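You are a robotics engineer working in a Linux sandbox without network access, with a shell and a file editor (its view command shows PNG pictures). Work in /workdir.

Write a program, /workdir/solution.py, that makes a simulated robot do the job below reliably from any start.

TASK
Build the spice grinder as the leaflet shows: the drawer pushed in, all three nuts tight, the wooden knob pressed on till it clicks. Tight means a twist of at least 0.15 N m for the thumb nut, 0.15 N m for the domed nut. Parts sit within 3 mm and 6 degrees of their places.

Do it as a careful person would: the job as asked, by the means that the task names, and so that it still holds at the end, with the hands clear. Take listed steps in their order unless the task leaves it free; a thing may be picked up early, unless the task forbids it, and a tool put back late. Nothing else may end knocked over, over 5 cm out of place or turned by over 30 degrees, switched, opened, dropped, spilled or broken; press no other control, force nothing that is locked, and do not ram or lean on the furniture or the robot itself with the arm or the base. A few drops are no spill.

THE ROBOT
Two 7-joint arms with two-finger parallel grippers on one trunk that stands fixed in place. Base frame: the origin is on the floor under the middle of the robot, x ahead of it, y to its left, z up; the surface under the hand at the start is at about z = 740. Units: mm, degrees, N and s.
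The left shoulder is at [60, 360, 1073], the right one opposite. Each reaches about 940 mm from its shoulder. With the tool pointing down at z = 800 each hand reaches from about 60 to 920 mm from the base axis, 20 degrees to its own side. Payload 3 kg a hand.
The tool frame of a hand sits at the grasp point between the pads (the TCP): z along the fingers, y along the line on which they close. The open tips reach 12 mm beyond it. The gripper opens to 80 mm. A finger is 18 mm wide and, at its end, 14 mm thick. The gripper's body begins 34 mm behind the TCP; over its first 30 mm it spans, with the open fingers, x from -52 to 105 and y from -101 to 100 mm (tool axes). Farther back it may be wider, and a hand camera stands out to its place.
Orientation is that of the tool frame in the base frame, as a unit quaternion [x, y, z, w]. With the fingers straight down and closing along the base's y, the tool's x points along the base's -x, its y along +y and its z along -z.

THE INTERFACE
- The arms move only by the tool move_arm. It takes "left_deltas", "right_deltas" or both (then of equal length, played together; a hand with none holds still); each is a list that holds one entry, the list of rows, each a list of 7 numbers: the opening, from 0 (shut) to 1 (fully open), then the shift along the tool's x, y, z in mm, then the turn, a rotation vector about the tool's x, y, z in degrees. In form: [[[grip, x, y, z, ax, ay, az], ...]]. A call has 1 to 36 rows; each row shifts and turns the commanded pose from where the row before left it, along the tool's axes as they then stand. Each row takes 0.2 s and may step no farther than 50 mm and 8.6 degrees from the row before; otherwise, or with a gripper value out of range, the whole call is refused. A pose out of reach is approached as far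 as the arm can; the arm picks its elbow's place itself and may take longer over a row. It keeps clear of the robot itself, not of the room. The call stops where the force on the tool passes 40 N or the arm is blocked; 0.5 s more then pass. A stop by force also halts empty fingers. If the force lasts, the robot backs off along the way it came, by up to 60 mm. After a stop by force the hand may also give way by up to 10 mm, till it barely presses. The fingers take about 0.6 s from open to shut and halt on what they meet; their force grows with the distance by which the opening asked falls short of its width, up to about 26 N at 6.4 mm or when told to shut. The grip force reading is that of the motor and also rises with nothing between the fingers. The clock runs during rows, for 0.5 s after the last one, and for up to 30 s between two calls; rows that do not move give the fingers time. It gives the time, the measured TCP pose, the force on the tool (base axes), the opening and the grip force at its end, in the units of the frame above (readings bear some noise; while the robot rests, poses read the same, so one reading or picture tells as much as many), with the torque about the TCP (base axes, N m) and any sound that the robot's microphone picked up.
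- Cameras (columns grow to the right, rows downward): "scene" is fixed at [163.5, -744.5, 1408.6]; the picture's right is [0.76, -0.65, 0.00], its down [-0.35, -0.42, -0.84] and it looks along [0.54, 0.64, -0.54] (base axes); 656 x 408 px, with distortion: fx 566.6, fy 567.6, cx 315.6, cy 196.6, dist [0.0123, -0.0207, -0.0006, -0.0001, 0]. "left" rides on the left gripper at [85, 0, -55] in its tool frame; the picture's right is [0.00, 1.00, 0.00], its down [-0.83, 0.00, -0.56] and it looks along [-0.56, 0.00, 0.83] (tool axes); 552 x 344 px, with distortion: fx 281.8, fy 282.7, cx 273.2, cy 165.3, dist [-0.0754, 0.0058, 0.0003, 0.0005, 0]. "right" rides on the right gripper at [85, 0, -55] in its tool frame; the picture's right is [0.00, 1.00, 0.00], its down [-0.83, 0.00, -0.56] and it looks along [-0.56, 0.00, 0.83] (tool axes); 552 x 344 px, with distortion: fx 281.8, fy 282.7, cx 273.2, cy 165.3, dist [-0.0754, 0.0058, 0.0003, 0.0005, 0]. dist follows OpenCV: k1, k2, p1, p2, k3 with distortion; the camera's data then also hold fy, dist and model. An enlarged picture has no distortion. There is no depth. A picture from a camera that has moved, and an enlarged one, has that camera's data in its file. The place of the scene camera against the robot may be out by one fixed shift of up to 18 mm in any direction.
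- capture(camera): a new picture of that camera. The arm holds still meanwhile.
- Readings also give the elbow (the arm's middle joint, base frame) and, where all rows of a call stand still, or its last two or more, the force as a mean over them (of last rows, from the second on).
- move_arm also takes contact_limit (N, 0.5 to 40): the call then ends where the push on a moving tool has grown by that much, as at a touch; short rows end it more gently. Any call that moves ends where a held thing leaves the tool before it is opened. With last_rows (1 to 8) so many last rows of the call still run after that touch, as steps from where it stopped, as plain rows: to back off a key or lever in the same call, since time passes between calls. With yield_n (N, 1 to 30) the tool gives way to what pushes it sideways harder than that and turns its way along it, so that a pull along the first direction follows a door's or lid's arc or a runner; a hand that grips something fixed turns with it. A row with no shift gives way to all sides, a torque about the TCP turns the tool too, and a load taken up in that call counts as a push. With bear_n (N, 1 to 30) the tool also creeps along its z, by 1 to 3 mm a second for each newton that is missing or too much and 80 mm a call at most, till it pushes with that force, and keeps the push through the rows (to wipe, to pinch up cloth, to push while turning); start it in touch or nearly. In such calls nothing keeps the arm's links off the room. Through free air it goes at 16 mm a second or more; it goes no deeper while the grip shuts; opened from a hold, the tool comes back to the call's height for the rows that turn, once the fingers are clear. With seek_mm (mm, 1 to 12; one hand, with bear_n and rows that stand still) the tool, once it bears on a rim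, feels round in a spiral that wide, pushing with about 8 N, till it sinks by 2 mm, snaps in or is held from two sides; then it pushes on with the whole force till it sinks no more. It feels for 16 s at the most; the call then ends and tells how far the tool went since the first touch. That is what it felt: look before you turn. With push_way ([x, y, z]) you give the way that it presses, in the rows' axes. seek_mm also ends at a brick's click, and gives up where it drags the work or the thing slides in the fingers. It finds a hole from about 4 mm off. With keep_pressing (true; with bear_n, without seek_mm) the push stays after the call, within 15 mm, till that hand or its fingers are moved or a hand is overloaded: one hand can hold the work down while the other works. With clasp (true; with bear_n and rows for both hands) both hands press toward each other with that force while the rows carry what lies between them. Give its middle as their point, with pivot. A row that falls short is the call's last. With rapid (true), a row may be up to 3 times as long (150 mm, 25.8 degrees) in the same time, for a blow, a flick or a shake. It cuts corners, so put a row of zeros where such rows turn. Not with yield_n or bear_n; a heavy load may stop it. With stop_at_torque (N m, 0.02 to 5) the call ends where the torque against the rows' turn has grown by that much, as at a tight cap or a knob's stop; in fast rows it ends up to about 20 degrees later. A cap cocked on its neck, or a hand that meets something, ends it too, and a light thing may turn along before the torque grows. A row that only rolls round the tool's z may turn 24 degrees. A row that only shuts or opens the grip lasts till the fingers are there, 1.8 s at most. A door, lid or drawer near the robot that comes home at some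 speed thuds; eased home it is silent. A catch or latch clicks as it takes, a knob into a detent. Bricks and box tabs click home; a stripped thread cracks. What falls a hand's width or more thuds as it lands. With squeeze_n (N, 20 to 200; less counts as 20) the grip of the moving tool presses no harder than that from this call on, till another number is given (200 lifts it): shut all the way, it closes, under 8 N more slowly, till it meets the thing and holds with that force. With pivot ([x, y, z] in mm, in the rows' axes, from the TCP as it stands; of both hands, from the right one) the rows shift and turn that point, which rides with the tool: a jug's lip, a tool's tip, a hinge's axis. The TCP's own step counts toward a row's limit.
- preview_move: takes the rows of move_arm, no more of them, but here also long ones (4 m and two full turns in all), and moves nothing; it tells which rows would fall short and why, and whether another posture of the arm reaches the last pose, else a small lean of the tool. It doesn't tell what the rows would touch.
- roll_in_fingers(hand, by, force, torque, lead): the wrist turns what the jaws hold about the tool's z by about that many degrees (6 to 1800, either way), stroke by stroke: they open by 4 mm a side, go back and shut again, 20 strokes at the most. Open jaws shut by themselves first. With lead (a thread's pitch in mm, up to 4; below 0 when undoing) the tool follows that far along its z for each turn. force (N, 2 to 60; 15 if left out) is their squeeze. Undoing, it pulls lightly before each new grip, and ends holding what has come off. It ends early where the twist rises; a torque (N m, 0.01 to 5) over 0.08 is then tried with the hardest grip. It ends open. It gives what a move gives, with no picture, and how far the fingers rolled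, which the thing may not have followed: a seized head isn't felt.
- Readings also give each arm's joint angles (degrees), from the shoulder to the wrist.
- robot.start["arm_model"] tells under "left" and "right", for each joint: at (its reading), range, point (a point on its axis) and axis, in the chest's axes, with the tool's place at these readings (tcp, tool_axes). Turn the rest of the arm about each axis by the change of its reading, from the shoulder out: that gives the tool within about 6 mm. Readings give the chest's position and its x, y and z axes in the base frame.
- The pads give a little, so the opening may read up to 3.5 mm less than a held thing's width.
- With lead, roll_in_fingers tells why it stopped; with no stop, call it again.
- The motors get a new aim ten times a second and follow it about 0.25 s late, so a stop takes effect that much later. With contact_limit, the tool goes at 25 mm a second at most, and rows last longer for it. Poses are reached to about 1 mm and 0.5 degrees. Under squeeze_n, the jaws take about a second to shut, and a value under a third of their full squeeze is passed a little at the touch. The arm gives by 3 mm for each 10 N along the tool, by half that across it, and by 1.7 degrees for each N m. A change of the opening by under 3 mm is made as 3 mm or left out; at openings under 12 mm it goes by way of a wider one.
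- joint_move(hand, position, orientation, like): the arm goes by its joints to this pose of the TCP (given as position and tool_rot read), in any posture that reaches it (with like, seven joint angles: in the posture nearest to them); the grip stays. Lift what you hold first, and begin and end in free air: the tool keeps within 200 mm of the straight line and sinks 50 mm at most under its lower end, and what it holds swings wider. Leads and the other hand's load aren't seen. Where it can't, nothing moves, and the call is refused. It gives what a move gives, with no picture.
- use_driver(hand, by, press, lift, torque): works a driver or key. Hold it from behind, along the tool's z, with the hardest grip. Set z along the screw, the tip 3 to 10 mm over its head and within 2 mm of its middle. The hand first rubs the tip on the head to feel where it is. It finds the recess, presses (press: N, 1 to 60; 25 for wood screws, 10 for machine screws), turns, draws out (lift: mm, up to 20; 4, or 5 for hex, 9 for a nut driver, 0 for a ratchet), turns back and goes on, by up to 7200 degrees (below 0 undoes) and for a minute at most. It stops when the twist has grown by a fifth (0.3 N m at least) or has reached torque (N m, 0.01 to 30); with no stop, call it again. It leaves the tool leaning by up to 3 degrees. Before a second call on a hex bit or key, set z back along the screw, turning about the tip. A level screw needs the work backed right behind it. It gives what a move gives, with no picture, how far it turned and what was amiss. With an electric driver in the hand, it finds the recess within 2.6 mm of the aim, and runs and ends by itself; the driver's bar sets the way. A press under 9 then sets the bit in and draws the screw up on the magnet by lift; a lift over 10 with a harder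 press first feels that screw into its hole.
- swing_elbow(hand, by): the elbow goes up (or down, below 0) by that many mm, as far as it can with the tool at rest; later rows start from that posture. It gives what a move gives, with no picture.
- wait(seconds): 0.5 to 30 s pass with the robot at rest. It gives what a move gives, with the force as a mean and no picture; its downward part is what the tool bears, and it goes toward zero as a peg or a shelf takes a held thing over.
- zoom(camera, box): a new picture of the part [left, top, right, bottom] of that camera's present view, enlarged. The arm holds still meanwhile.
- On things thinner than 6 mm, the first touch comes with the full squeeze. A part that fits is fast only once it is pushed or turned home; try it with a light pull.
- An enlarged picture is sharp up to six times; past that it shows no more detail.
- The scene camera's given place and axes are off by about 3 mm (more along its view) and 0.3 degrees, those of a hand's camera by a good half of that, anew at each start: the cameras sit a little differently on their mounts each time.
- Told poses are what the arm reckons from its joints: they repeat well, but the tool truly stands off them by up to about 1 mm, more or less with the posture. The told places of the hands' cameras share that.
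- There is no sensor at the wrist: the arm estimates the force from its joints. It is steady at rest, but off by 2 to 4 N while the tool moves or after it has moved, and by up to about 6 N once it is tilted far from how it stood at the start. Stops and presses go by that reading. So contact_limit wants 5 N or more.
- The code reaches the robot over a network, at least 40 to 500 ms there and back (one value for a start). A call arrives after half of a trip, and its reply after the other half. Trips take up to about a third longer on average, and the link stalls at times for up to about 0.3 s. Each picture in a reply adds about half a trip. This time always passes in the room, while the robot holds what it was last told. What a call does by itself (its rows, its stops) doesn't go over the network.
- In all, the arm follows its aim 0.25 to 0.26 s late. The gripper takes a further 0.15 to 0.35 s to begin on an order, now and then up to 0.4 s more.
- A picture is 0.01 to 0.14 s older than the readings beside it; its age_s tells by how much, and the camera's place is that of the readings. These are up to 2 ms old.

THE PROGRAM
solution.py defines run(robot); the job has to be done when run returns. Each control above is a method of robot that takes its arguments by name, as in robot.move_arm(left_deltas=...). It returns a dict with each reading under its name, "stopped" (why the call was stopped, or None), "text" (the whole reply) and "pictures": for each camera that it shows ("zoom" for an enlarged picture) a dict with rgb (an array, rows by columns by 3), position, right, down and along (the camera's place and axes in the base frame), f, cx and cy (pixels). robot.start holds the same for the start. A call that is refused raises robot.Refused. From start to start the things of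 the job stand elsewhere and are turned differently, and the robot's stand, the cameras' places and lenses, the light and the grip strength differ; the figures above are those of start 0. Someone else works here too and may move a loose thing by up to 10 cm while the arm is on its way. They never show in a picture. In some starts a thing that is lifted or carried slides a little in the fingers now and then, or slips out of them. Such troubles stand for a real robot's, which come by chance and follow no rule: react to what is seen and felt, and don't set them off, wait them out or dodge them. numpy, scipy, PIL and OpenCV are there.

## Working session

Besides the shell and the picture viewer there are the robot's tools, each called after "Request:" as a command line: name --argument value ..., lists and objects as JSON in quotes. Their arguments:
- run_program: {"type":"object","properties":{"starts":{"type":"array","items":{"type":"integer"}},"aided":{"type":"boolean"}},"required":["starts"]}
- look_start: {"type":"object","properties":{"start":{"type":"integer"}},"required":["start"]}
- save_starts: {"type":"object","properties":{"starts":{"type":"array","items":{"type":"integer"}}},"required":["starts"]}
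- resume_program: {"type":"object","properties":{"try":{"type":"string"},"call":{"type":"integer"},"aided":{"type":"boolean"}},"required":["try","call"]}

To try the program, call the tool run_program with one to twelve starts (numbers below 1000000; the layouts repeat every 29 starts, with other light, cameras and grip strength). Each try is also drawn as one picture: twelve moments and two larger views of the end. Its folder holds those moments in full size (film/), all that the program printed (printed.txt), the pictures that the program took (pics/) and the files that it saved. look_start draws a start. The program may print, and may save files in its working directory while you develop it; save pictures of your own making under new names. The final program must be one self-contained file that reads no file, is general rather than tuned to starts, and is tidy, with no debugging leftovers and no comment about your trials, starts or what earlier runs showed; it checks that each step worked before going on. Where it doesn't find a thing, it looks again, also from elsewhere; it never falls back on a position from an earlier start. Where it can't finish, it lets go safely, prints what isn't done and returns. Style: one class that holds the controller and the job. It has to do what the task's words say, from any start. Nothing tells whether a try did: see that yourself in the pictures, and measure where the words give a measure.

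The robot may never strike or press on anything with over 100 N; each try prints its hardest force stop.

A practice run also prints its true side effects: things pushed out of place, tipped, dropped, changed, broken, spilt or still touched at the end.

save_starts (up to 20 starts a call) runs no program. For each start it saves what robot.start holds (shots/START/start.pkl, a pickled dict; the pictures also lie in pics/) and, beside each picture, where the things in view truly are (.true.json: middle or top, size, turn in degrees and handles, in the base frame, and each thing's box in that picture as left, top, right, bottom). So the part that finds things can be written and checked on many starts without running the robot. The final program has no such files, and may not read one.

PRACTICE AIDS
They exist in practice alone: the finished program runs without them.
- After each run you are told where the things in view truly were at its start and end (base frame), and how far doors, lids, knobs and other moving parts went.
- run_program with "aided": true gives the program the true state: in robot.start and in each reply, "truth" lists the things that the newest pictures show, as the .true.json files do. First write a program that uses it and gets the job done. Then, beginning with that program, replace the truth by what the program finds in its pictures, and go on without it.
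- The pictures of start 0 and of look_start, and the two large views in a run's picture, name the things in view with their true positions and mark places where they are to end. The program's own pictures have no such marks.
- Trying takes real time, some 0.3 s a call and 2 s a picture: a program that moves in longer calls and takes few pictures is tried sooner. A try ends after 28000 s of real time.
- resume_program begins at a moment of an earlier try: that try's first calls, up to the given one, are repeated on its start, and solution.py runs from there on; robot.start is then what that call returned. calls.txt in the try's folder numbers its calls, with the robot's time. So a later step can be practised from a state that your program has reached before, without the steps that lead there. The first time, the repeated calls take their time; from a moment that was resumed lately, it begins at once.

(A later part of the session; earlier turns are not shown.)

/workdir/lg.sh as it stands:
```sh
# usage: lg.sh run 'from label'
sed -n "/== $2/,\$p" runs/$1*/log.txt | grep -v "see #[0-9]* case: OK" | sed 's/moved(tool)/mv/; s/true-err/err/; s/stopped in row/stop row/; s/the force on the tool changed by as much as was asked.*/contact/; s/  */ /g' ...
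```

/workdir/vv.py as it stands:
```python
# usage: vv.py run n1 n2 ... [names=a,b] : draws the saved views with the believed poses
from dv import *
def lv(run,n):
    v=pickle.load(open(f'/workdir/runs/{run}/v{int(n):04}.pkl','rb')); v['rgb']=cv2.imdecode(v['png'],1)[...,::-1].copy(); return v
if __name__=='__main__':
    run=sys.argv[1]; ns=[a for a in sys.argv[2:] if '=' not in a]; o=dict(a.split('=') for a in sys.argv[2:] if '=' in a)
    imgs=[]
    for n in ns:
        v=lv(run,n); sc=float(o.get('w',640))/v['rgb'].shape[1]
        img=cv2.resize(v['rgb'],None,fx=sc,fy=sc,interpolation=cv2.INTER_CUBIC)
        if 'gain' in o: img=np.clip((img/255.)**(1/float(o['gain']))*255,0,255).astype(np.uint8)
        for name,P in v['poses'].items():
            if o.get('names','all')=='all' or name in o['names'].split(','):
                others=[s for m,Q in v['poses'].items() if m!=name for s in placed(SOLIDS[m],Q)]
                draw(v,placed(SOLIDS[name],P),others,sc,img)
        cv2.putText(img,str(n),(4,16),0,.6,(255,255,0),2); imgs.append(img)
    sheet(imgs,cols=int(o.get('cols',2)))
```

View /workdir/runs/060_start73/film.png

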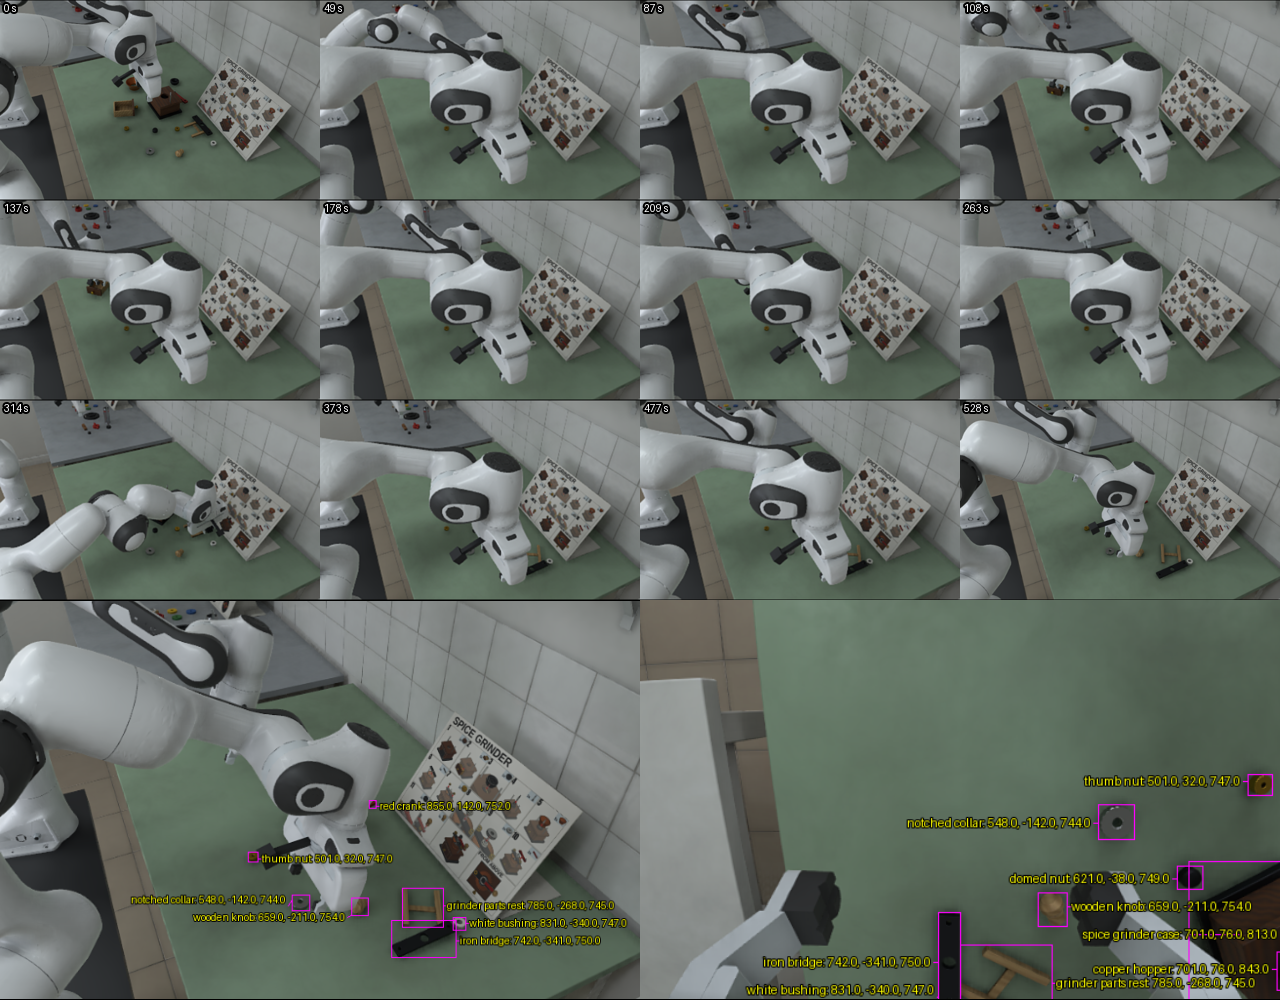

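```bash
cd /workdir && for f in runs/04[0-6]*/log.txt runs/050*/log.txt runs/060*/log.txt; do grep -A7 "pick bridge" $f | grep -B4 -A1 "put down" | grep -E "pick|see" | sed 's/moved(tool).*true-err/err/; s/  */ /g' | tr '\n' '|' | cut -c1-330 | sed "s#^#$f #"; echo; done | grep -v '^$'; echo; grep -h -A7 "pick crank" runs/046*/log.txt runs/050*/log.txt runs/060*/log.txt | grep -B4 -A1 "put down" | grep -E "pick|see" | sed 's/moved(tool).*true-err/err/; s/  */ /g' | cut -c1-110 | paste - - -; ls t4*.py; head -30 t48.py
```

```text
runs/046_start34/log.txt  pick bridge right at [730. -80. 766.] heading 99 lean [-0. 10. -0.]| see #163 bridge: OK q0.80 c0.50 [ 739.9 -134.96 750.37] y99.41 t0.02 err [-0.1 1.04 0.23] yaw -81.0 tilt 0| see #170 bridge: OK q0.90 c0.55 [ 520.55 -321.04 759.99] y0.28 t0.33 err [-0.43 -0.03 -0.15] yaw -180.0 tilt 0|
runs/046_start40/log.txt  pick bridge right at [ 847. -250. 763.] heading 94 lean [12. 0. 0.]| see #172 bridge: OK q0.60 c0.55 [ 846.33 -192.33 749.57] y93.71 t0.24 err [ 0.33 1.66 -0.57] yaw -86.0 tilt 0| see #179 bridge: OK q0.62 c0.60 [ 741.13 -420.31 756.93] y-0.09 t0.66 err [ 1.17 0.68 -2.21] yaw -180.0 tilt 12|
runs/046_start44/log.txt  pick bridge right at [ 841. -161. 763.] heading 91 lean [12. 0. 0.]| see #166 bridge: OK q0.67 c0.45 [ 842.27 -103.84 750.14] y90.94 t0.07 err [ 0.27 0.15 -0. ] yaw -89.0 tilt 0| see #174 bridge: OK q0.65 c0.53 [ 741.33 -339.84 756.17] y-0.03 t0.93 err [ 1.37 -0.88 -0.97] yaw 180.0 tilt 12|
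runs/050_start63/log.txt  pick bridge right at [729. -82. 765.] heading 99 lean [-0. 10. 0.]| see #156 bridge: OK q0.80 c0.44 [ 739.28 -136.59 749.67] y99.17 t0.23 err [-0.72 -0.61 -0.47] yaw -81.0 tilt 0| see #162 bridge: OK q0.90 c0.55 [ 518.48 -319.36 757.44] y-0.13 t0.11 err [-1.52 -0.35 0.3 ] yaw -180.0 tilt 1|
runs/060_start69/log.txt  see #218 bridge: OK q0.78 c0.57 [ 846.98 -192.63 750.28] y93.42 t0.10 err [0.98 1.38 0.14] yaw -86.0 tilt 0| see #227 bridge: OK q0.70 c0.63 [ 739.38 -420.25 756.74] y-179.78 t1.84 err [0.26 0.75 1.6 ] yaw 0.0 tilt 5|
runs/060_start73/log.txt  pick bridge right at [ 840. -160. 764.] heading 91 lean [12. 0. 0.]| see #185 bridge: OK q0.72 c0.54 [ 841.86 -104.51 750.34] y90.80 t0.06 err [-0.14 -0.51 0.2 ] yaw -89.0 tilt 0| see #196 bridge: OK q0.67 c0.44 [ 740.29 -339.15 754.04] y0.53 t3.70 err [-0.46 -0.19 0.9 ] yaw -179.0 tilt 5|

 pick crank right at [ 531. -138. 763.] heading 6 lean [-3. 5. 0.]	 see #381 crank: OK q0.67 c0.66 [ 530.44 -136.1 750.91] y6.38 t9.90 err [1.27 0.36 1.28] yaw 7.0 tilt 10	 see #392 crank: OK q0.86 c0.67 [ 496.15 -259.78 758.43] y-0.37 t0.60 err [ 0.02 -0.12 0.36] yaw 0.0 tilt 1
 pick crank right at [ 655. -314. 765.] heading 5 lean [0. 0. 0.]	 see #479 crank: OK q0.81 c0.74 [ 649.13 -224.15 741.1 ] y-84.93 t1.41 err [ 1.76 -0.13 1.13] yaw -85.0 tilt 0	 see #488 crank: OK q0.86 c0.69 [ 529.79 -268.06 758.36] y-45.37 t1.00 err [ 1.58 0.45 -0.27] yaw -45.0 tilt 0
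 pick crank left at [844. 185. 766.] heading -168 lean [ 0. 10. -0.]	 see #376 crank: OK q0.73 c0.64 [862.31 97.65 738.83] y101.34 t0.85 err [-1.17 -1.15 -0.75] yaw 101.0 tilt 0	 pick crank left at [849. 223. 766.] heading 0 lean [ -0. -10. 0.]
 see #410 crank: OK q0.76 c0.67 [897.8 144.76 739.03] y119.73 t0.81 err [ 1.81 -0.07 -0.64] yaw 120.0 tilt 0	 see #421 crank: OK q0.80 c0.67 [770.61 288.56 756.25] y135.26 t0.29 err [ 1.32 -0.41 -0.47] yaw 136.0 tilt 0	 pick crank right at [847. 14. 768.] heading 37 lean [ 0. -30. 0.]
 see #354 crank: OK q0.72 c0.70 [859.15 -73.23 740.37] y95.44 t0.59 err [1.06 0.67 0.55] yaw 96.0 tilt 0	 see #362 crank: OK q0.70 c0.51 [ 710.19 -370.88 759.12] y44.99 t1.68 err [1.04 0.48 0.66] yaw 46.0 tilt 0	 pick crank left at [853. 110. 759.] heading 125 lean [-5. 40. 0.]
 see #406 crank: OK q0.70 c0.73 [853.73 108.38 741.38] y-53.13 t1.69 err [ 0.37 -2.08 0.59] yaw -53.0 tilt 0	 see #413 crank: FAIL q0.32 c0.64 [709.36 289.6 754.7 ] y-44.67 t0.96 err [-0.15 -2.38 -2.43] yaw -42.0 tilt 4	 pick crank right at [ 530. -138. 763.] heading 7 lean [-4. 5. -0.]
 see #383 crank: OK q0.75 c0.63 [ 529.72 -136.43 749.99] y6.43 t10.05 err [0.55 1.02 0.41] yaw 7.0 tilt 10	 see #393 crank: OK q0.84 c0.60 [ 496.97 -260.08 757.41] y-0.23 t0.46 err [ 0.87 -0.21 0.24] yaw 0.0 tilt 0	 pick crank right at [847. 15. 770.] heading -116 lean [-5. 40. -0.]
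 see #414 crank: OK q0.81 c0.45 [858.51 -73.88 742.95] y95.86 t0.65 err [0.07 0.02 3. ] yaw 96.0 tilt 0	 see #422 crank: FAIL q0.53 c0.12 [ 643.37 -238.42 757.68] y-179.07 t6.87 err [-0.67 -2.5 -2.38] yaw -176.0 ti	 pick crank left at [855. 109. 759.] heading 125 lean [-5. 40. -0.]
 see #393 crank: OK q0.61 c0.76 [854.68 109.02 741.89] y-52.97 t1.45 err [ 1.36 -0.35 1.27] yaw -53.0 tilt 0	 see #400 crank: FAIL q0.22 c0.61 [708.22 289.85 754.04] y-44.81 t0.54 err [-0.49 -1.26 -1.87] yaw -42.0 tilt 	
t4.py
t40.py
t41.py
t42.py
t43.py
t44.py
t45.py
t46.py
t47.py
t48.py
from vv import *
v=lv('046_start40',529); T=v['tool']; print(T.round(2),heading_and_lean(T))
b=offline('046_start40',513,11)
j,room=solve_arm(b.arms['right'],[T]); print(j,room,b.arms['right']['range'].T); r,p,pl,ax=arm_posture(b.arms['right'],j); print(pl[:,0].round())
print(forearm_clearance(b.arms['right'],j,b.points('knob')))
for n in (529,540,550): print(n,lv('046_start40',n)['truth']['crank'])
```

```bash
cd /workdir && sh lg.sh 060_start69 "knob" 230 | head -42; sh lg.sh 060_start70 "collar" 330 | head -8
```

```text
== knob (call 547, 1272 s, real 1270)
 pick knob right at [ 408. -183. 759.] heading -116 lean [ -0. -20. 0.]
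 see #553 knob: OK q0.76 c0.76 [ 397.92 -207.51 750.89] y64.36 t79.96 mv [ 0.49 1.43 -0.19] [0.01 0.08 0.02] err [0.8 0.92 0.12] yaw -116.0 tilt 80
 #557 1294s r {'contact_limit': 10} p[410.1, -182.5, 759.5] F[-0.1, 0.3, 0.0] gap 46.5 
 gap 28.7
 put down [ 440.05 -180. 740. ] y180.00 t0.00
 #561 1307s r {} p[442.7, -179.7, 786.2] F[0.8, -1.2, -2.4] gap 28.7 the right forearm leant on something, up to 15 N
 see #562 knob: OK q0.83 c0.77 [ 439.58 -179.66 757.48] y179.84 t0.60 mv [-0.44 0.01 -0.29] [0.01 0.34 0.02] err [-0.22 0.34 -0.02] yaw -3.0 tilt 0
 #563 1308s r {} p[443.3, -180.1, 780.6] F[0.3, -1.2, -2.6] gap 28.7 the right forearm leant on something, up to 7 N
 #564 1309s r {'contact_limit': 6} p[445.7, -181.0, 770.6] F[0.1, -1.1, -0.7] gap 28.7 the right forearm leant on something, up to 28 N
 #565 1310s r {} p[442.5, -180.2, 767.2] F[0.4, -1.3, -2.6] gap 37.8 the right forearm leant on something, up to 28 N
 pick knob right at [ 443. -181. 769.] heading -0 lean [-0. -0. 0.]
 #568 1322s r {'position': [450.0, -520.0, 1160.0], 'orientation': [0.0, 1.0, 0.0, 6.123233995736766e-17], 'like': [-24.543948224378582, -24.93699973666321, 1.8638551061598263, 131.04402403722875, 0.8176540446747892, 73.8795240493
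 see #572 knob: OK q0.66 c0.79 [ 440.7 -180.08 740.32] y179.56 t0.08 mv [ 2.35 0.59 -0.31] [-0.08 0.01 -0. ] err [0.71 0.89 0.82] yaw -2.0 tilt 0
 #574 1330s r {'contact_limit': 10} p[440.9, -179.8, 769.3] F[0.5, -1.0, 2.0] gap 45.8 
 gap 28.7
 see #580 knob: OK q0.74 c0.71 [580.27 -22.03 921.37] y-179.43 t0.47 mv [ 0.02 0.21 -0.07] [-0.34 0.13 0. ] err [0.32 0.82 0.87] yaw -1.0 tilt 0
 see #581 crank: OK q0.43 c0.59 [639.35 44. 890.27] y-85.11 t0.12 mv [ 2.96 0.17 -0.81] [ -0.33 -0.44 -49.11] err [-14.93 0.16 0.77] yaw -72.0 tilt 1
 see #582 crank: OK q0.44 c0.54 [639.06 43.9 890.52] y-84.71 t0.15 mv [ 0.29 -0.1 -0.25] [ 0.07 -0.01 -0.4 ] err [-14.92 0.1 1.07] yaw -72.0 tilt 1
 #586 1344s r {'contact_limit': 6} p[646.7, -44.7, 925.4] F[0.3, -0.1, 0.6] gap 28.7 
 see #590 knob: FAIL q0.03 c0.00 [647.85 -44.49 908.01] y-84.96 t0.22 mv [-0.3 -0.09 -6.66] [-0.05 0.08 -0. ] err [-26.11 22.46 167.51] yaw 90.0 tilt 135
 sighted knob False [ 60.98 62.66 161.59] y48.16 t0.00
!! knob: the knob is not seated
== RECOVER (call 590, 1347 s, real 1314)
 see #607 knob: OK q0.60 c0.76 [666.03 -55.31 773.44] y-50.07 t135.75 mv [-0.28 0.16 -0.41] [ 0.4 -0.43 0.9 ] err [0.2 1.7 1.19] yaw 90.0 tilt 135
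 see #604 crank: OK q0.63 c0.76 [643.75 42.19 891.41] y-71.96 t2.42 mv [-4.21 -1.32 -2.41] [ 2.27 0.3 -13.37] err [-0.51 -0.12 0.04] yaw -72.0 tilt 1
 survey {'leafle': (1011.0, -262.0, -84), 'case': (643.0, 42.0, -133), 'rest': (818.0, -194.0, 93), 'knob': (666.0, -55.0, -49)}
 see #611 knob: OK q0.65 c0.75 [667. -55.71 773.07] y-50.34 t135.36 mv [-0.55 0.71 -0.2 ] [ 0.04 -0.44 0.44] err [1.2 1.21 0.9 ] yaw 90.0 tilt 135
== RECOVERED (call 613, 1397 s, real 1352)
!! knob: the knob is out of reach
== RECOVER (call 613, 1397 s, real 1354)
 see #627 crank: OK q0.61 c0.79 [643.78 42.12 891.21] y-72.35 t0.76 mv [-0.29 -0.14 0.1 ] [ 1.35 -0.37 1.05] err [-0.84 0.04 1.13] yaw -72.0 tilt 1
 survey {'leafle': (1011.0, -262.0, -84), 'case': (643.0, 42.0, -133), 'rest': (818.0, -194.0, 94), 'knob': (665.0, -56.0, -49)}
 see #630 knob: OK q0.65 c0.77 [666.86 -55.09 772.86] y-50.79 t135.34 mv [-0.26 0.61 -0.01] [-0.03 -0.4 0.15] err [1.12 1.86 0.7 ] yaw 90.0 tilt 135
== RECOVERED (call 632, 1436 s, real 1378)
!! knob: the knob is out of reach
== RECOVER (call 632, 1436 s, real 1379)
 #634 1451s r {'position': [450.0, -520.0, 1160.0], 'orientation': [0.0, 1.0, 0.0, 6.123233995736766e-17], 'like': [-24.543948224378582, -24.93699973666321, 1.8638551061598263, 131.04402403722875, 0.8176540446747892, 73.8795240493
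 see #647 crank: OK q0.59 c0.76 [643.76 41.97 891.55] y-71.91 t2.73 mv [ 0.34 -0.48 0.35] [-0.19 0.3 -0.11] err [-0.4 -0.38 -0.06] yaw -72.0 tilt 1
 survey {'leafle': (1008.0, -259.0, -83), 'case': (643.0, 42.0, -133), 'rest': (818.0, -193.0, 94), 'knob': (665.0, -56.0, -49)}
 see #650 knob: OK q0.66 c0.76 [666.64 -55.35 773.09] y-50.75 t135.51 mv [ 0.21 0.47 -0.18] [ 0.13 -0.45 0.77] err [0.81 1.58 0.9 ] yaw 90.0 tilt 135
== RECOVERED (call 652, 1480 s, real 1405)
== collar (call 329, 802 s, real 730)
 pick collar right at [775. -56. 754.] heading -0 lean [-0. 0. -0.]
 see #333 collar: FAIL q0.08 c0.03 [768.04 -44.44 740.17] y-0.00 t0.01 mv [ 7.23 11.08 -0.22] [ 0. -0. 0.] err [-16.96 -44.44 0.67] yaw -94.0 tilt 0
!! collar: the collar is not where it was
== RECOVER (call 333, 806 s, real 733)
 see #352 collar: OK q0.57 c0.62 [787.87 23.46 739.86] y0.40 t0.45 mv [-0.72 0.04 0.13] [ 0.09 -0.44 0. ] err [-1.14 -0.51 0.36] yaw -94.0 tilt 0
 survey {'leafle': (954.0, -195.0, -90), 'case': (620.0, 39.0, -140), 'rest': (719.0, -206.0, 85), 'crank': (646.0, -226.0, -85), 'knob': (565.0, -75.0, 151), 'collar': (787.0, 24.0, 0), 'domed ': (456.0, -209.0, 0)}
 see #356 collar: OK q0.57 c0.60 [788.24 23.82 739.84] y0.53 t0.56 mv [-0.39 0.1 0.16] [ 0.03 -0.56 0. ] err [-0.78 -0.14 0.34] yaw -94.0 tilt 0
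```

```bash
cd /workdir && wc -l src/* && cat src/10_geometry* src/20_parts* src/25_holds*
```

```text
   209 src/10_geometry.py
    89 src/20_parts.py
   194 src/25_holds.py
   128 src/30_edges.py
   164 src/40_search.py
   161 src/50_arm.py
   514 src/60_robot.py
   791 src/70_job.py
  2250 total
"""Build the spice grinder of the leaflet with two arms and their hand cameras.

Every part is a few blocks and turned shapes. The same models serve to find a
part by its colours, to measure its pose by its edges, and to keep the hands
clear of it. Poses are 4 x 4 matrices; lengths are in mm, angles in degrees.
"""

import contextlib
import functools
import itertools
import re

import cv2
import numpy as np
from numpy.linalg import inv, norm
from scipy import ndimage
from scipy.spatial import cKDTree
from scipy.spatial.transform import Rotation

TABLE_Z = 740.0
UP = np.array([0.0, 0.0, 1.0])
HANDS = ("left", "right")
ROUNDING = 0.28  # how far inside its corner a box's rounded edge shows


# ---------------------------------------------------------------- poses

def shift(x=0.0, y=0.0, z=0.0):
    pose = np.eye(4)
    pose[:3, 3] = x, y, z
    return pose


def turn(x=0.0, y=0.0, z=0.0):
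    """The pose turned by a rotation vector."""
    pose = np.eye(4)
    pose[:3, :3] = Rotation.from_rotvec([x, y, z], degrees=True).as_matrix()
    return pose


def carry(pose, points):
    return np.asarray(points, float) @ pose[:3, :3].T + pose[:3, 3]


def rotation_of(pose):
    return Rotation.from_matrix(pose[:3, :3]).as_rotvec(degrees=True)


def yaw_of(pose):
    return np.degrees(np.arctan2(pose[1, 0] - pose[0, 1], pose[0, 0] + pose[1, 1]))


def tilt_of(pose):
    return np.degrees(np.arccos(np.clip(pose[2, 2], -1, 1)))


def wrap(angle):
    return (angle + 180.0) % 360.0 - 180.0


def on_table(x, y, yaw=0.0):
    return shift(x, y, TABLE_Z) @ turn(z=yaw)


def levelled(pose):
    return shift(*pose[:3, 3]) @ turn(z=yaw_of(pose))


def raised(pose, height):
    return shift(z=height) @ pose


DOWN = turn(y=180)


# ---------------------------------------------------------------- solids

def block(colour, x, y, z, holes=(), frame=np.eye(4)):
    """A box; each extent is a (low, high) pair or a half width."""
    low, high = np.array([(-e, e) if np.isscalar(e) else e for e in (x, y, z)], float).T
    if colour:
        low, high = low + (ROUNDING, ROUNDING, 0), high - ROUNDING
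    return dict(colour=colour, frame=frame, low=low, high=high, profile=None, holes=holes)


def turned(colour, profile, holes=(), frame=np.eye(4)):
    """A body of revolution about z, from (radius, height) pairs."""
    profile = np.array(profile, float)
    radius = profile[:, 0].max()
    solid = block(None, radius, radius, (profile[0, 1], profile[-1, 1]), holes, frame)
    return dict(solid, colour=colour, profile=profile)


def wire(lines):
    """Straight edges with no body between them."""
    lines = np.array(lines, float)
    return dict(block(None, 0, 0, 0), lines=lines)


def bore(radius, low, high, x=0.0):
    return turned(None, [(radius, low), (radius, high)], frame=shift(x))


def inside(solid, points, depth):
    """Which points, given in the solid's own frame, lie deeper than depth in it."""
    within = np.all((points > solid["low"] + depth) & (points < solid["high"] - depth), axis=-1)
    if solid["profile"] is not None:
        radius, height = solid["profile"].T
        limit = np.interp(points[..., 2], height, radius) - depth
        within &= np.hypot(points[..., 0], points[..., 1]) < limit
    for hole in solid["holes"]:
        within &= ~inside(hole, carry(inv(hole["frame"]), points), -depth)
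    return within


def placed(solids, pose):
    return [dict(solid, frame=pose @ solid["frame"]) for solid in solids]


def hidden(points, eye, solids):
    """Which points cannot be seen from the eye."""
    blocked = np.zeros(len(points), bool)
    for solid in solids:
        back = inv(solid["frame"])
        start = carry(back, points)
        ray = carry(back, eye) - start + 1e-9
        first, second = (solid["low"] - start) / ray, (solid["high"] - start) / ray
        enter = np.maximum(np.minimum(first, second).max(axis=1), 0)
        leave = np.minimum(np.maximum(first, second).min(axis=1), 1)
        hit = np.flatnonzero((leave > enter) & ~blocked)
        along = enter[hit, None] + (leave - enter)[hit, None] * np.linspace(0.01, 0.99, 36)
        samples = start[hit, None] + along[..., None] * ray[hit, None]
        blocked[hit] = inside(solid, samples, 0.15).any(axis=1)
    return blocked


def line_points(start, end, spacing):
    count = max(1, round(norm(end - start) / spacing))
    points = start + np.outer((np.arange(count) + 0.5) / count, end - start)
    return points, np.tile((end - start) / norm(end - start), (count, 1))


def circle_points(radius, height, spacing):
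    angle = np.linspace(0, 2 * np.pi, max(8, round(2 * np.pi * radius / spacing)), endpoint=False)
    cos, sin = np.cos(angle), np.sin(angle)
    return np.c_[radius * cos, radius * sin, height + 0 * cos], np.c_[-sin, cos, 0 * cos]


def solid_edges(solid, eye, spacing):
    """Lines that may show from the eye, as (points, tangents, is a sharp corner)."""
    lines = []
    if "lines" in solid:
        lines = [(*line_points(a, b, spacing), True) for a, b in solid["lines"]]
    elif solid["profile"] is None:
        corners = np.array(list(itertools.product(*zip(solid["low"], solid["high"]))))
        for a, b in itertools.combinations(corners, 2):
            if np.count_nonzero(a != b) == 1:
                lines.append((*line_points(a, b, spacing), True))
    else:
        profile = solid["profile"]
        steps = np.diff(profile, axis=0)
        slopes = np.degrees(np.r_[0, np.arctan2(steps[:, 1], steps[:, 0]), np.pi])
        for (radius, height), bend in zip(profile, np.abs(np.diff(slopes))):
            lines.append((*circle_points(radius, height, spacing), bend > 40))
        ex, ey, ez = carry(inv(solid["frame"]), eye)
        for (r, z), (dr, dz) in zip(profile, steps):
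            cosine = (r + dr / dz * (ez - z)) / np.hypot(ex, ey) if dz else 2.0
            for side in (-1, 1) if abs(cosine) < 1 else ():
                angle = np.arctan2(ey, ex) + side * np.arccos(cosine)
                out = np.array([np.cos(angle), np.sin(angle), 0.0])
                ends = r * out + z * UP, (r + dr) * out + (z + dz) * UP
                lines.append((*line_points(*ends, spacing), True))
    frame = solid["frame"]
    lines = [(carry(frame, p), t @ frame[:3, :3].T, sharp) for p, t, sharp in lines]
    for hole in placed(solid["holes"], frame):
        lines += solid_edges(hole, eye, spacing)
    return lines


def surface_points(solid, spacing):
    """Points all over a solid, in the frame that it is placed in."""
    if solid["profile"] is None:
        axes = [np.linspace(a, b, int((b - a) / spacing) + 2)
                for a, b in zip(solid["low"], solid["high"])]
        points = np.stack(np.meshgrid(*axes), axis=-1).reshape(-1, 3)
        points = points[np.any((points == solid["low"]) | (points == solid["high"]), axis=1)]
    else:
        outline = np.vstack([[0, solid["low"][2]], solid["profile"], [0, solid["high"][2]]])
        rings = [np.linspace(a, b, int(norm(b - a) / spacing) + 1, endpoint=False)
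                 for a, b in zip(outline, outline[1:])]
        points = np.vstack([circle_points(r, z, spacing)[0] for r, z in np.vstack(rings)])
    points = np.vstack([points] + [surface_points(hole, spacing) for hole in solid["holes"]])
    nudges = np.array(list(itertools.product((-0.4, 0.4), repeat=3)))
    return carry(solid["frame"], points[inside(solid, points + nudges[:, None], 0.0).any(axis=0)])


def distance_to(solid, points):
    """Distance of points, in the solid's own frame, to the box or cylinder round it."""
    x, y, z = np.maximum(solid["low"] - points, points - solid["high"]).T
    if solid["profile"] is not None:
        x, y = np.hypot(*points.T[:2]) - solid["high"][0], z
        z = np.full_like(y, -np.inf)
    outside = np.sqrt(sum(np.maximum(gap, 0) ** 2 for gap in (x, y, z)))
    return outside + np.minimum(np.maximum(x, np.maximum(y, z)), 0)


def corners_of(solids):
    return np.vstack([carry(s["frame"], list(itertools.product(*zip(s["low"], s["high"]))))
                      for s in solids])

# ---------------------------------------------------------------- the parts

THROW = 89.0  # from the shaft to the pin of the crank
POST = [(3, 82), (3, 131), (2.85, 131), (2.85, 146), (2.0, 147)]
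THUMB_NUT = [turned("brass", [(6.75, 0), (6.75, 4.4), (11.8, 4.4), (11.8, 14)], [bore(3.2, 0, 14)])]

SOLIDS = {
    "case": [
        block("black", 74, 66, (2, 14)),
        block("dark wood", 62, 58, (14, 72),
              [block(None, 42.3, (-58, 46), (14, 56.5)), bore(21.3, 70, 72)]),
        block("dark wood", 72, 62, (72, 82), [bore(21.3, 72, 82)]),
        turned("steel", POST, frame=shift(60)),
        turned("steel", POST, frame=shift(-60)),
    ],
    "drawer": [
        block("pale wood", 41.5, (-36, 62), (0, 38), [block(None, 36, (-36, 57), (4, 38))]),
        block("dark wood", 45, (-44, -36), (0, 45)),
        turned("brass", [(4, 44), (4, 53), (8.7, 53), (8.7, 60), (6, 63.5)],
               frame=shift(z=22) @ turn(x=90)),
    ],
    "ring": [
        turned("black", [(19.5, 0), (20, 0.5), (20, 11), (25.25, 11), (26, 11.75), (26, 21.5)],
               [turned(None, [(13.25, 0), (13.25, 11.25), (17.7, 21.5)])]),
    ],
    "shaft": [
        turned("steel", [(12.5, 0), (12.5, 11.5), (5.88, 31.5), (5.88, 80), (4.8, 80), (4.8, 88),
                         (2.85, 89), (2.85, 102), (2.0, 103)]),
    ],
    "hopper": [
        turned("copper", [(30.75, 0), (30.75, 10.75), (48, 42.5)],
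               [turned(None, [(26, 0), (26, 11.5), (44.25, 42.5)])]),
    ],
    "bridge": [
        block("black", 70, 14, (0, 8), [bore(9.5, 0, 8), bore(3.5, 0, 8, 60), bore(3.5, 0, 8, -60)]),
    ],
    "first thumb nut": THUMB_NUT,
    "second thumb nut": THUMB_NUT,
    "bushing": [
        turned("grey", [(8.5, 0), (9, 0.5), (9, 6), (13, 6), (13, 14.5), (12.5, 15)],
               [turned(None, [(6.2, 0), (6.2, 14.5), (6.7, 15)])]),
    ],
    "collar": [
        turned("grey", [(19.9, 0), (19.9, 8.2), (19.4, 9)], [turned(None, [(6.2, 0), (6.2, 8), (7.2, 9)])]),
    ],
    "crank": [
        block("red", 12, 11.1, (0, 8.8), [block(None, 4.45, 4.45, (0, 8.8))]),
        block("red", (11.5, 99.2), 8, (0, 8.25)),
        turned("steel", [(4, 8.25), (4, 23.7), (3, 24.7)], frame=shift(THROW)),
    ],
    "domed nut": [
        turned("black", [(8, 0), (8, 4.5), (13, 4.5), (13, 14), (10.3, 17.3), (4, 18.8)], [bore(3.2, 0, 14)]),
    ],
    "knob": [turned("pale wood", [(11, 0), (11, 15.8), (15, 22.5), (15, 30.8), (9.1, 37)])],
    "rest": [
        block("pale wood", (31, 42), 52, (0, 10)),
        block("pale wood", (-42, -31), 52, (0, 10)),
        block("pale wood", 31, 7, (0, 4)),
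    ],
    "leaflet": [block("paper", 210, (0, 2), (0, 305), frame=shift(y=-96) @ turn(x=-30))],
}


def finger_solids(gap):
    fingers = []
    for frame in (shift(y=gap / 2), turn(z=180) @ shift(y=gap / 2)):
        fingers += [block(None, 9, (0, 14), (-9, 12), frame=frame),
                    block(None, 10, (0, 20), (-18, -9), frame=frame),
                    block(None, 11, (0, 27), (-34, -18), frame=frame)]
    return fingers


PALM = [
    block(None, 19, 101, (-55, -34)),
    block(None, 30, 101, (-103, -55)),
    block(None, (-52, -26), 20, (-83, -47)),
    block(None, (70, 110), 15, (-88, -49)),
    block(None, (30, 72), 10, (-105, -62)),
    block(None, 22, (0, 95), (-150, -103)),
    turned(None, [(50, -270), (50, -103)]),
]

# The outline of an open finger's pad, as the hand's camera sees it.
PAD_OUTLINE = np.array([
    [(8.2, 54.0, 10.5), (8.2, 39.9, 10.0)], [(8.2, 49.8, 9.7), (8.2, 49.9, -4.3)],
    [(8.2, 55.0, 9.8), (8.2, 55.1, -4.4)], [(7.2, 48.9, -4.9), (-8.8, 48.9, -4.8)],
    [(-9.8, 48.8, -4.8), (-9.8, 41.2, -4.6)], [(-9.8, 40.7, -3.7), (-9.8, 40.7, 1.6)]])
OPEN_PADS = [wire(np.vstack([PAD_OUTLINE, PAD_OUTLINE * (1, -1, 1)]))]
# In the case's frame: where each part belongs, and the height at which its underside
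# first meets what it goes on.
SEATS = {
    "drawer": (shift(0, -22.3, 14.5), None),
    "ring": (shift(z=70.5), 82),
    "shaft": (shift(z=70), 93),
    "hopper": (shift(z=82), 93),
    "bridge": (shift(z=124), 147),
    "first thumb nut": (shift(60, 0, 132), 147),
    "second thumb nut": (shift(-60, 0, 132), 147),
    "bushing": (shift(z=126), 173),
    "collar": (shift(z=141), 173),
    "crank": (shift(z=150), 173),
    "domed nut": (shift(z=160), 173),
    "knob": (shift(THROW, 0, 158), 174),
}
# How far some parts stay above their seats until they are screwed or pressed home.
PROUD = {"bridge": 3, "first thumb nut": 6, "second thumb nut": 6, "domed nut": 6, "knob": 3}
# The parts that go on another part than the case, and the point on it to aim for.
GUIDES = {
    "bushing": ("shaft", (0, 0, 90)), "collar": ("shaft", (0, 0, 90)),
    "crank": ("shaft", (0, 0, 90)), "domed nut": ("shaft", (0, 0, 100)),
    "knob": ("crank", (THROW, 0, 24.7)),
}

# Round parts: the height of the grasp point on the axis, the width there, and the
# height of the middle of the band that is gripped.
ROUND_HOLDS = {
    "ring": (25.5, 51.5, 16.5), "shaft": (75, 11, 55), "first thumb nut": (15, 23, 9.4),
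    "second thumb nut": (15, 23, 9.4), "bushing": (20, 25.5, 10.5), "collar": (14, 39, 4.5),
    "domed nut": (15, 24.5, 9.2), "knob": (29, 29, 26.5),
}
# The tilts at which round parts come to rest on the table, the usual one first, each with
# how much further over a part may be let go and still settle there.
NUT_TILTS = {0: 22, 48: 14, 90: 15, 180: 0}
TILTS = {
    "ring": {0: 30, 63: 39, 90: 0, 180: 0}, "shaft": {0: 8, 96: 0}, "hopper": {0: 30, 68: 32, 180: 0},
    "first thumb nut": NUT_TILTS, "second thumb nut": NUT_TILTS,
    "bushing": {0: 22, 56: 12, 90: 13, 180: 0}, "collar": {0: 40, 90: 0},
    "domed nut": {0: 20, 42: 16, 84: 14, 180: 0}, "knob": {80: 30, 0: 12, 133: 0, 180: 0},
}
# Parts that line up with jaws which come rolled to one side: the greatest roll, the depth
# along the fingers that it turns about, and by how much each degree lifts and widens the hold.
ROLLS = {
    "case": (24, 0, -0.4, 0.17), "drawer": (12, 4, 0, 0),
    "bridge": (12, 12, -0.03, 0), "crank": (6, 12, 0.4, 0),
}


def is_tipped(pose):
    return tilt_of(pose) > 30


def is_round(name):
    return name in TILTS


def basic_holds(name):
    """Grasps in a part's frame, as (tool pose, width, whether it serves for fitting)."""
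    around, both_ways = range(0, 360, 15), (0, 180)
    if name in ROUND_HOLDS:
        height, width, _ = ROUND_HOLDS[name]
        return [(shift(z=height) @ turn(z=a) @ DOWN, width, True) for a in around]
    if name == "hopper":
        return [(turn(z=a) @ shift(0, 42.8, 36.5) @ turn(x=-30.5) @ turn(z=b) @ DOWN, 3.6, True)
                for a in around for b in both_ways]
    if name == "case":
        return [(shift(0, y, 83.3) @ turn(z=a) @ DOWN, 42.8, True)
                for y in (-40.7, 40.7) for a in both_ways]
    if name == "drawer":
        sides = [(shift(x, y, 36) @ turn(z=a) @ DOWN, 5, (y, a) == (-22, 90))
                 for x in (-38.8, 38.8) for y in (-22, 40) for a in (90, -90)]
        ends = [(shift(0, y, z) @ turn(z=a) @ DOWN, width, False)
                for y, z, width in ((-40, 46, 8), (59.5, 36, 5)) for a in both_ways]
        return sides + ends
    if name == "bridge":
        return [(shift(x, 0, 14.3) @ turn(z=a) @ DOWN, 27.5, abs(x) == 29)
                for x in (-29, 29, 0, -56, 56) for a in both_ways]
    arm = [(shift(x, 0, 13.7) @ turn(z=a) @ DOWN, 15.5 if x else 22, x == 0)
           for x in (0, 24, 46, 68) for a in both_ways]
    return arm + [(shift(THROW, 0, 25) @ turn(z=a) @ DOWN, 8.4, False) for a in around[::2]]


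def holds(name, pose, purpose):
    """The ways to take a part as it lies, in order to "fit", "move" or merely "fetch" it."""
    tipped, ways = is_tipped(pose), []
    if tipped and is_round(name) and purpose != "fit":
        spin = np.degrees(np.arctan2(-pose[2, 1], -pose[2, 0]))
        across = holds_across(name, round(tilt_of(pose)), round(pose[2, 3], 1), purpose == "move")
        ways += [dict(way, taken=turn(z=spin) @ way["taken"]) for way in across]
    if purpose != "fetch" and not (tipped and (purpose == "fit" or name in ROUND_HOLDS)):
        lie = turn(z=-yaw_of(pose)) @ shift(*-pose[:2, 3]) @ pose if tilt_of(pose) > 3 else on_table(0, 0)
        ways += holds_as_it_lies(name, tuple(lie.round(4).flat), purpose == "fit")
    return ways


def fits_round(name, grasp, opening):
    """Whether an open hand has room for a part."""
    return min(clearances(PALM, [grasp], cloud(name)) - 3,
               clearances(finger_solids(opening), [grasp], cloud(name))) > 0


@functools.cache
def holds_as_it_lies(name, lie, for_fitting):
    """The basic holds, and ones that lean away from them to reach farther."""
    pose, tips = np.reshape(lie, (4, 4)), finger_solids(0)
    tipped = is_tipped(pose)
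    pitches = (0,) if for_fitting else range(-50, 51, 10)
    limit, pivot, lift, widening = (0, 0, 0, 0) if for_fitting or is_round(name) else ROLLS[name]
    found = []
    for (basic, width, fits), pitch, roll in itertools.product(
            basic_holds(name), pitches, range(-limit, limit + 1, 6)):
        grasp, width = basic @ turn(y=pitch), width + widening * abs(roll)
        opening = min(80, width + (9 if name == "case" else 17))
        if for_fitting and not fits or tipped and (pose @ grasp)[2, 2] > -0.6:
            continue
        upright, leaning = lowest(tips, [pose @ basic, pose @ grasp])
        grasp = inv(pose) @ raised(pose @ grasp, max(0, (1.8 if tipped else upright) - leaning))
        taken = raised(grasp, lift * abs(roll)) @ shift(z=pivot) @ turn(x=roll) @ shift(z=-pivot)
        if fits_round(name, taken, opening):
            found.append(dict(grasp=grasp, taken=taken, width=width, opening=opening,
                              least=max(width - 4, width / 2),
                              cost=abs(pitch) / 5 + abs(roll) + 4 * (not fits)))
    return found


@functools.cache
def holds_across(name, tilt, height, square):
    """Holds on a round part that is tipped about its y.

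    Square ones span a diameter, and can stand the part up by leaning the other way. In any
    other the part may shift as the jaws shut, so those serve only to bring it nearer.
    """
    pose, found = shift(z=height) @ turn(y=tilt), []
    band = shift(*carry(pose, (0, 0, ROUND_HOLDS[name][2] if name in ROUND_HOLDS else 1)))
    headings = (0, 180) if square else range(0, 360, 30)
    for heading, lean in itertools.product(headings, range(-50, 51, 10)):
        tool = band @ turn(z=heading) @ DOWN @ turn(y=lean) @ shift(z=-4)
        grasp = inv(pose) @ raised(tool, max(0, 1.8 - lowest(finger_solids(0), [tool])[0]))
        x, y, z = carry(inv(grasp), cloud(name)).T
        span = y[(np.abs(x) < 9) & (z < 12)]
        grasp, width = grasp @ shift(y=(span.min() + span.max()) / 2), round(np.ptp(span)) - 0.5
        if width < 66 and fits_round(name, grasp, min(80, width + 17)):
            found += [dict(grasp=grasp, taken=turn(z=spin) @ grasp, width=width, opening=min(80, width + 17),
                           least=width - 4 if square else 6, cost=abs(lean) / 5)
                      for spin in (range(0, 360, 30) if tilt > 173 and square else (0,))]
    return found


def better_tilts(name, pose):
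    """Tilts at which to let go of a part, so that it settles more nearly upright than it lies."""
    return {rest + share * leeway for rest, leeway in TILTS[name].items() for share in (0, 0.5, 1)
            if rest < tilt_of(pose) - 20}


def settled(name, pose):
    """How a part that is let go in a pose, tipped about its y, comes to lie."""
    if not is_round(name) or tilt_of(pose) < 1:
        return pose
    rest = max(tilt for tilt in TILTS[name] if tilt < tilt_of(pose) + 8)
    lie = pose @ turn(y=rest - tilt_of(pose))
    return raised(lie, TABLE_Z - carry(lie, cloud(name))[:, 2].min() if rest else TABLE_Z - lie[2, 3])


def resting(name, tilt):
    """The pose of a round part that lies with its middle over the origin, tipped by tilt."""
    x, _, z = carry(turn(y=tilt), cloud(name)).T
    return shift(-(x.min() + x.max()) / 2, 0, -z.min()) @ turn(y=tilt) if tilt else np.eye(4)


def grounded(name, pose):
    """A measured pose made level, and set on the table, where it nearly is so."""
    pose = levelled(pose) if tilt_of(pose) < 3 else pose
    bottom = carry(pose, cloud(name))[:, 2].min() if tilt_of(pose) > 1 else pose[2, 3]
    return raised(pose, TABLE_Z - bottom) if bottom < TABLE_Z + 3.5 else pose


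def lies(name):
    """The ways in which a thing may lie at the origin, the usual first, each with its turns."""
    if name == "leaflet":
        return [(np.eye(4), range(-114, -65, 3))]
    if is_round(name):
        step = 8 if name == "shaft" else 20
        return [(resting(name, tilt), range(0, 360 if tilt % 180 else 1, step)) for tilt in TILTS[name]]
    heights = (10, 0) if name == "bridge" else (0,)
    return [(shift(z=z), range(0, 180 if name in ("bridge", "rest") else 360, 8)) for z in heights]


@functools.cache
def cloud(name):
    """Points all over a part, to keep clear of."""
    spacing = {"leaflet": 10, "case": 6, "drawer": 5}.get(name, 3.5)
    return np.vstack([surface_points(solid, spacing) for solid in SOLIDS[name]])
```

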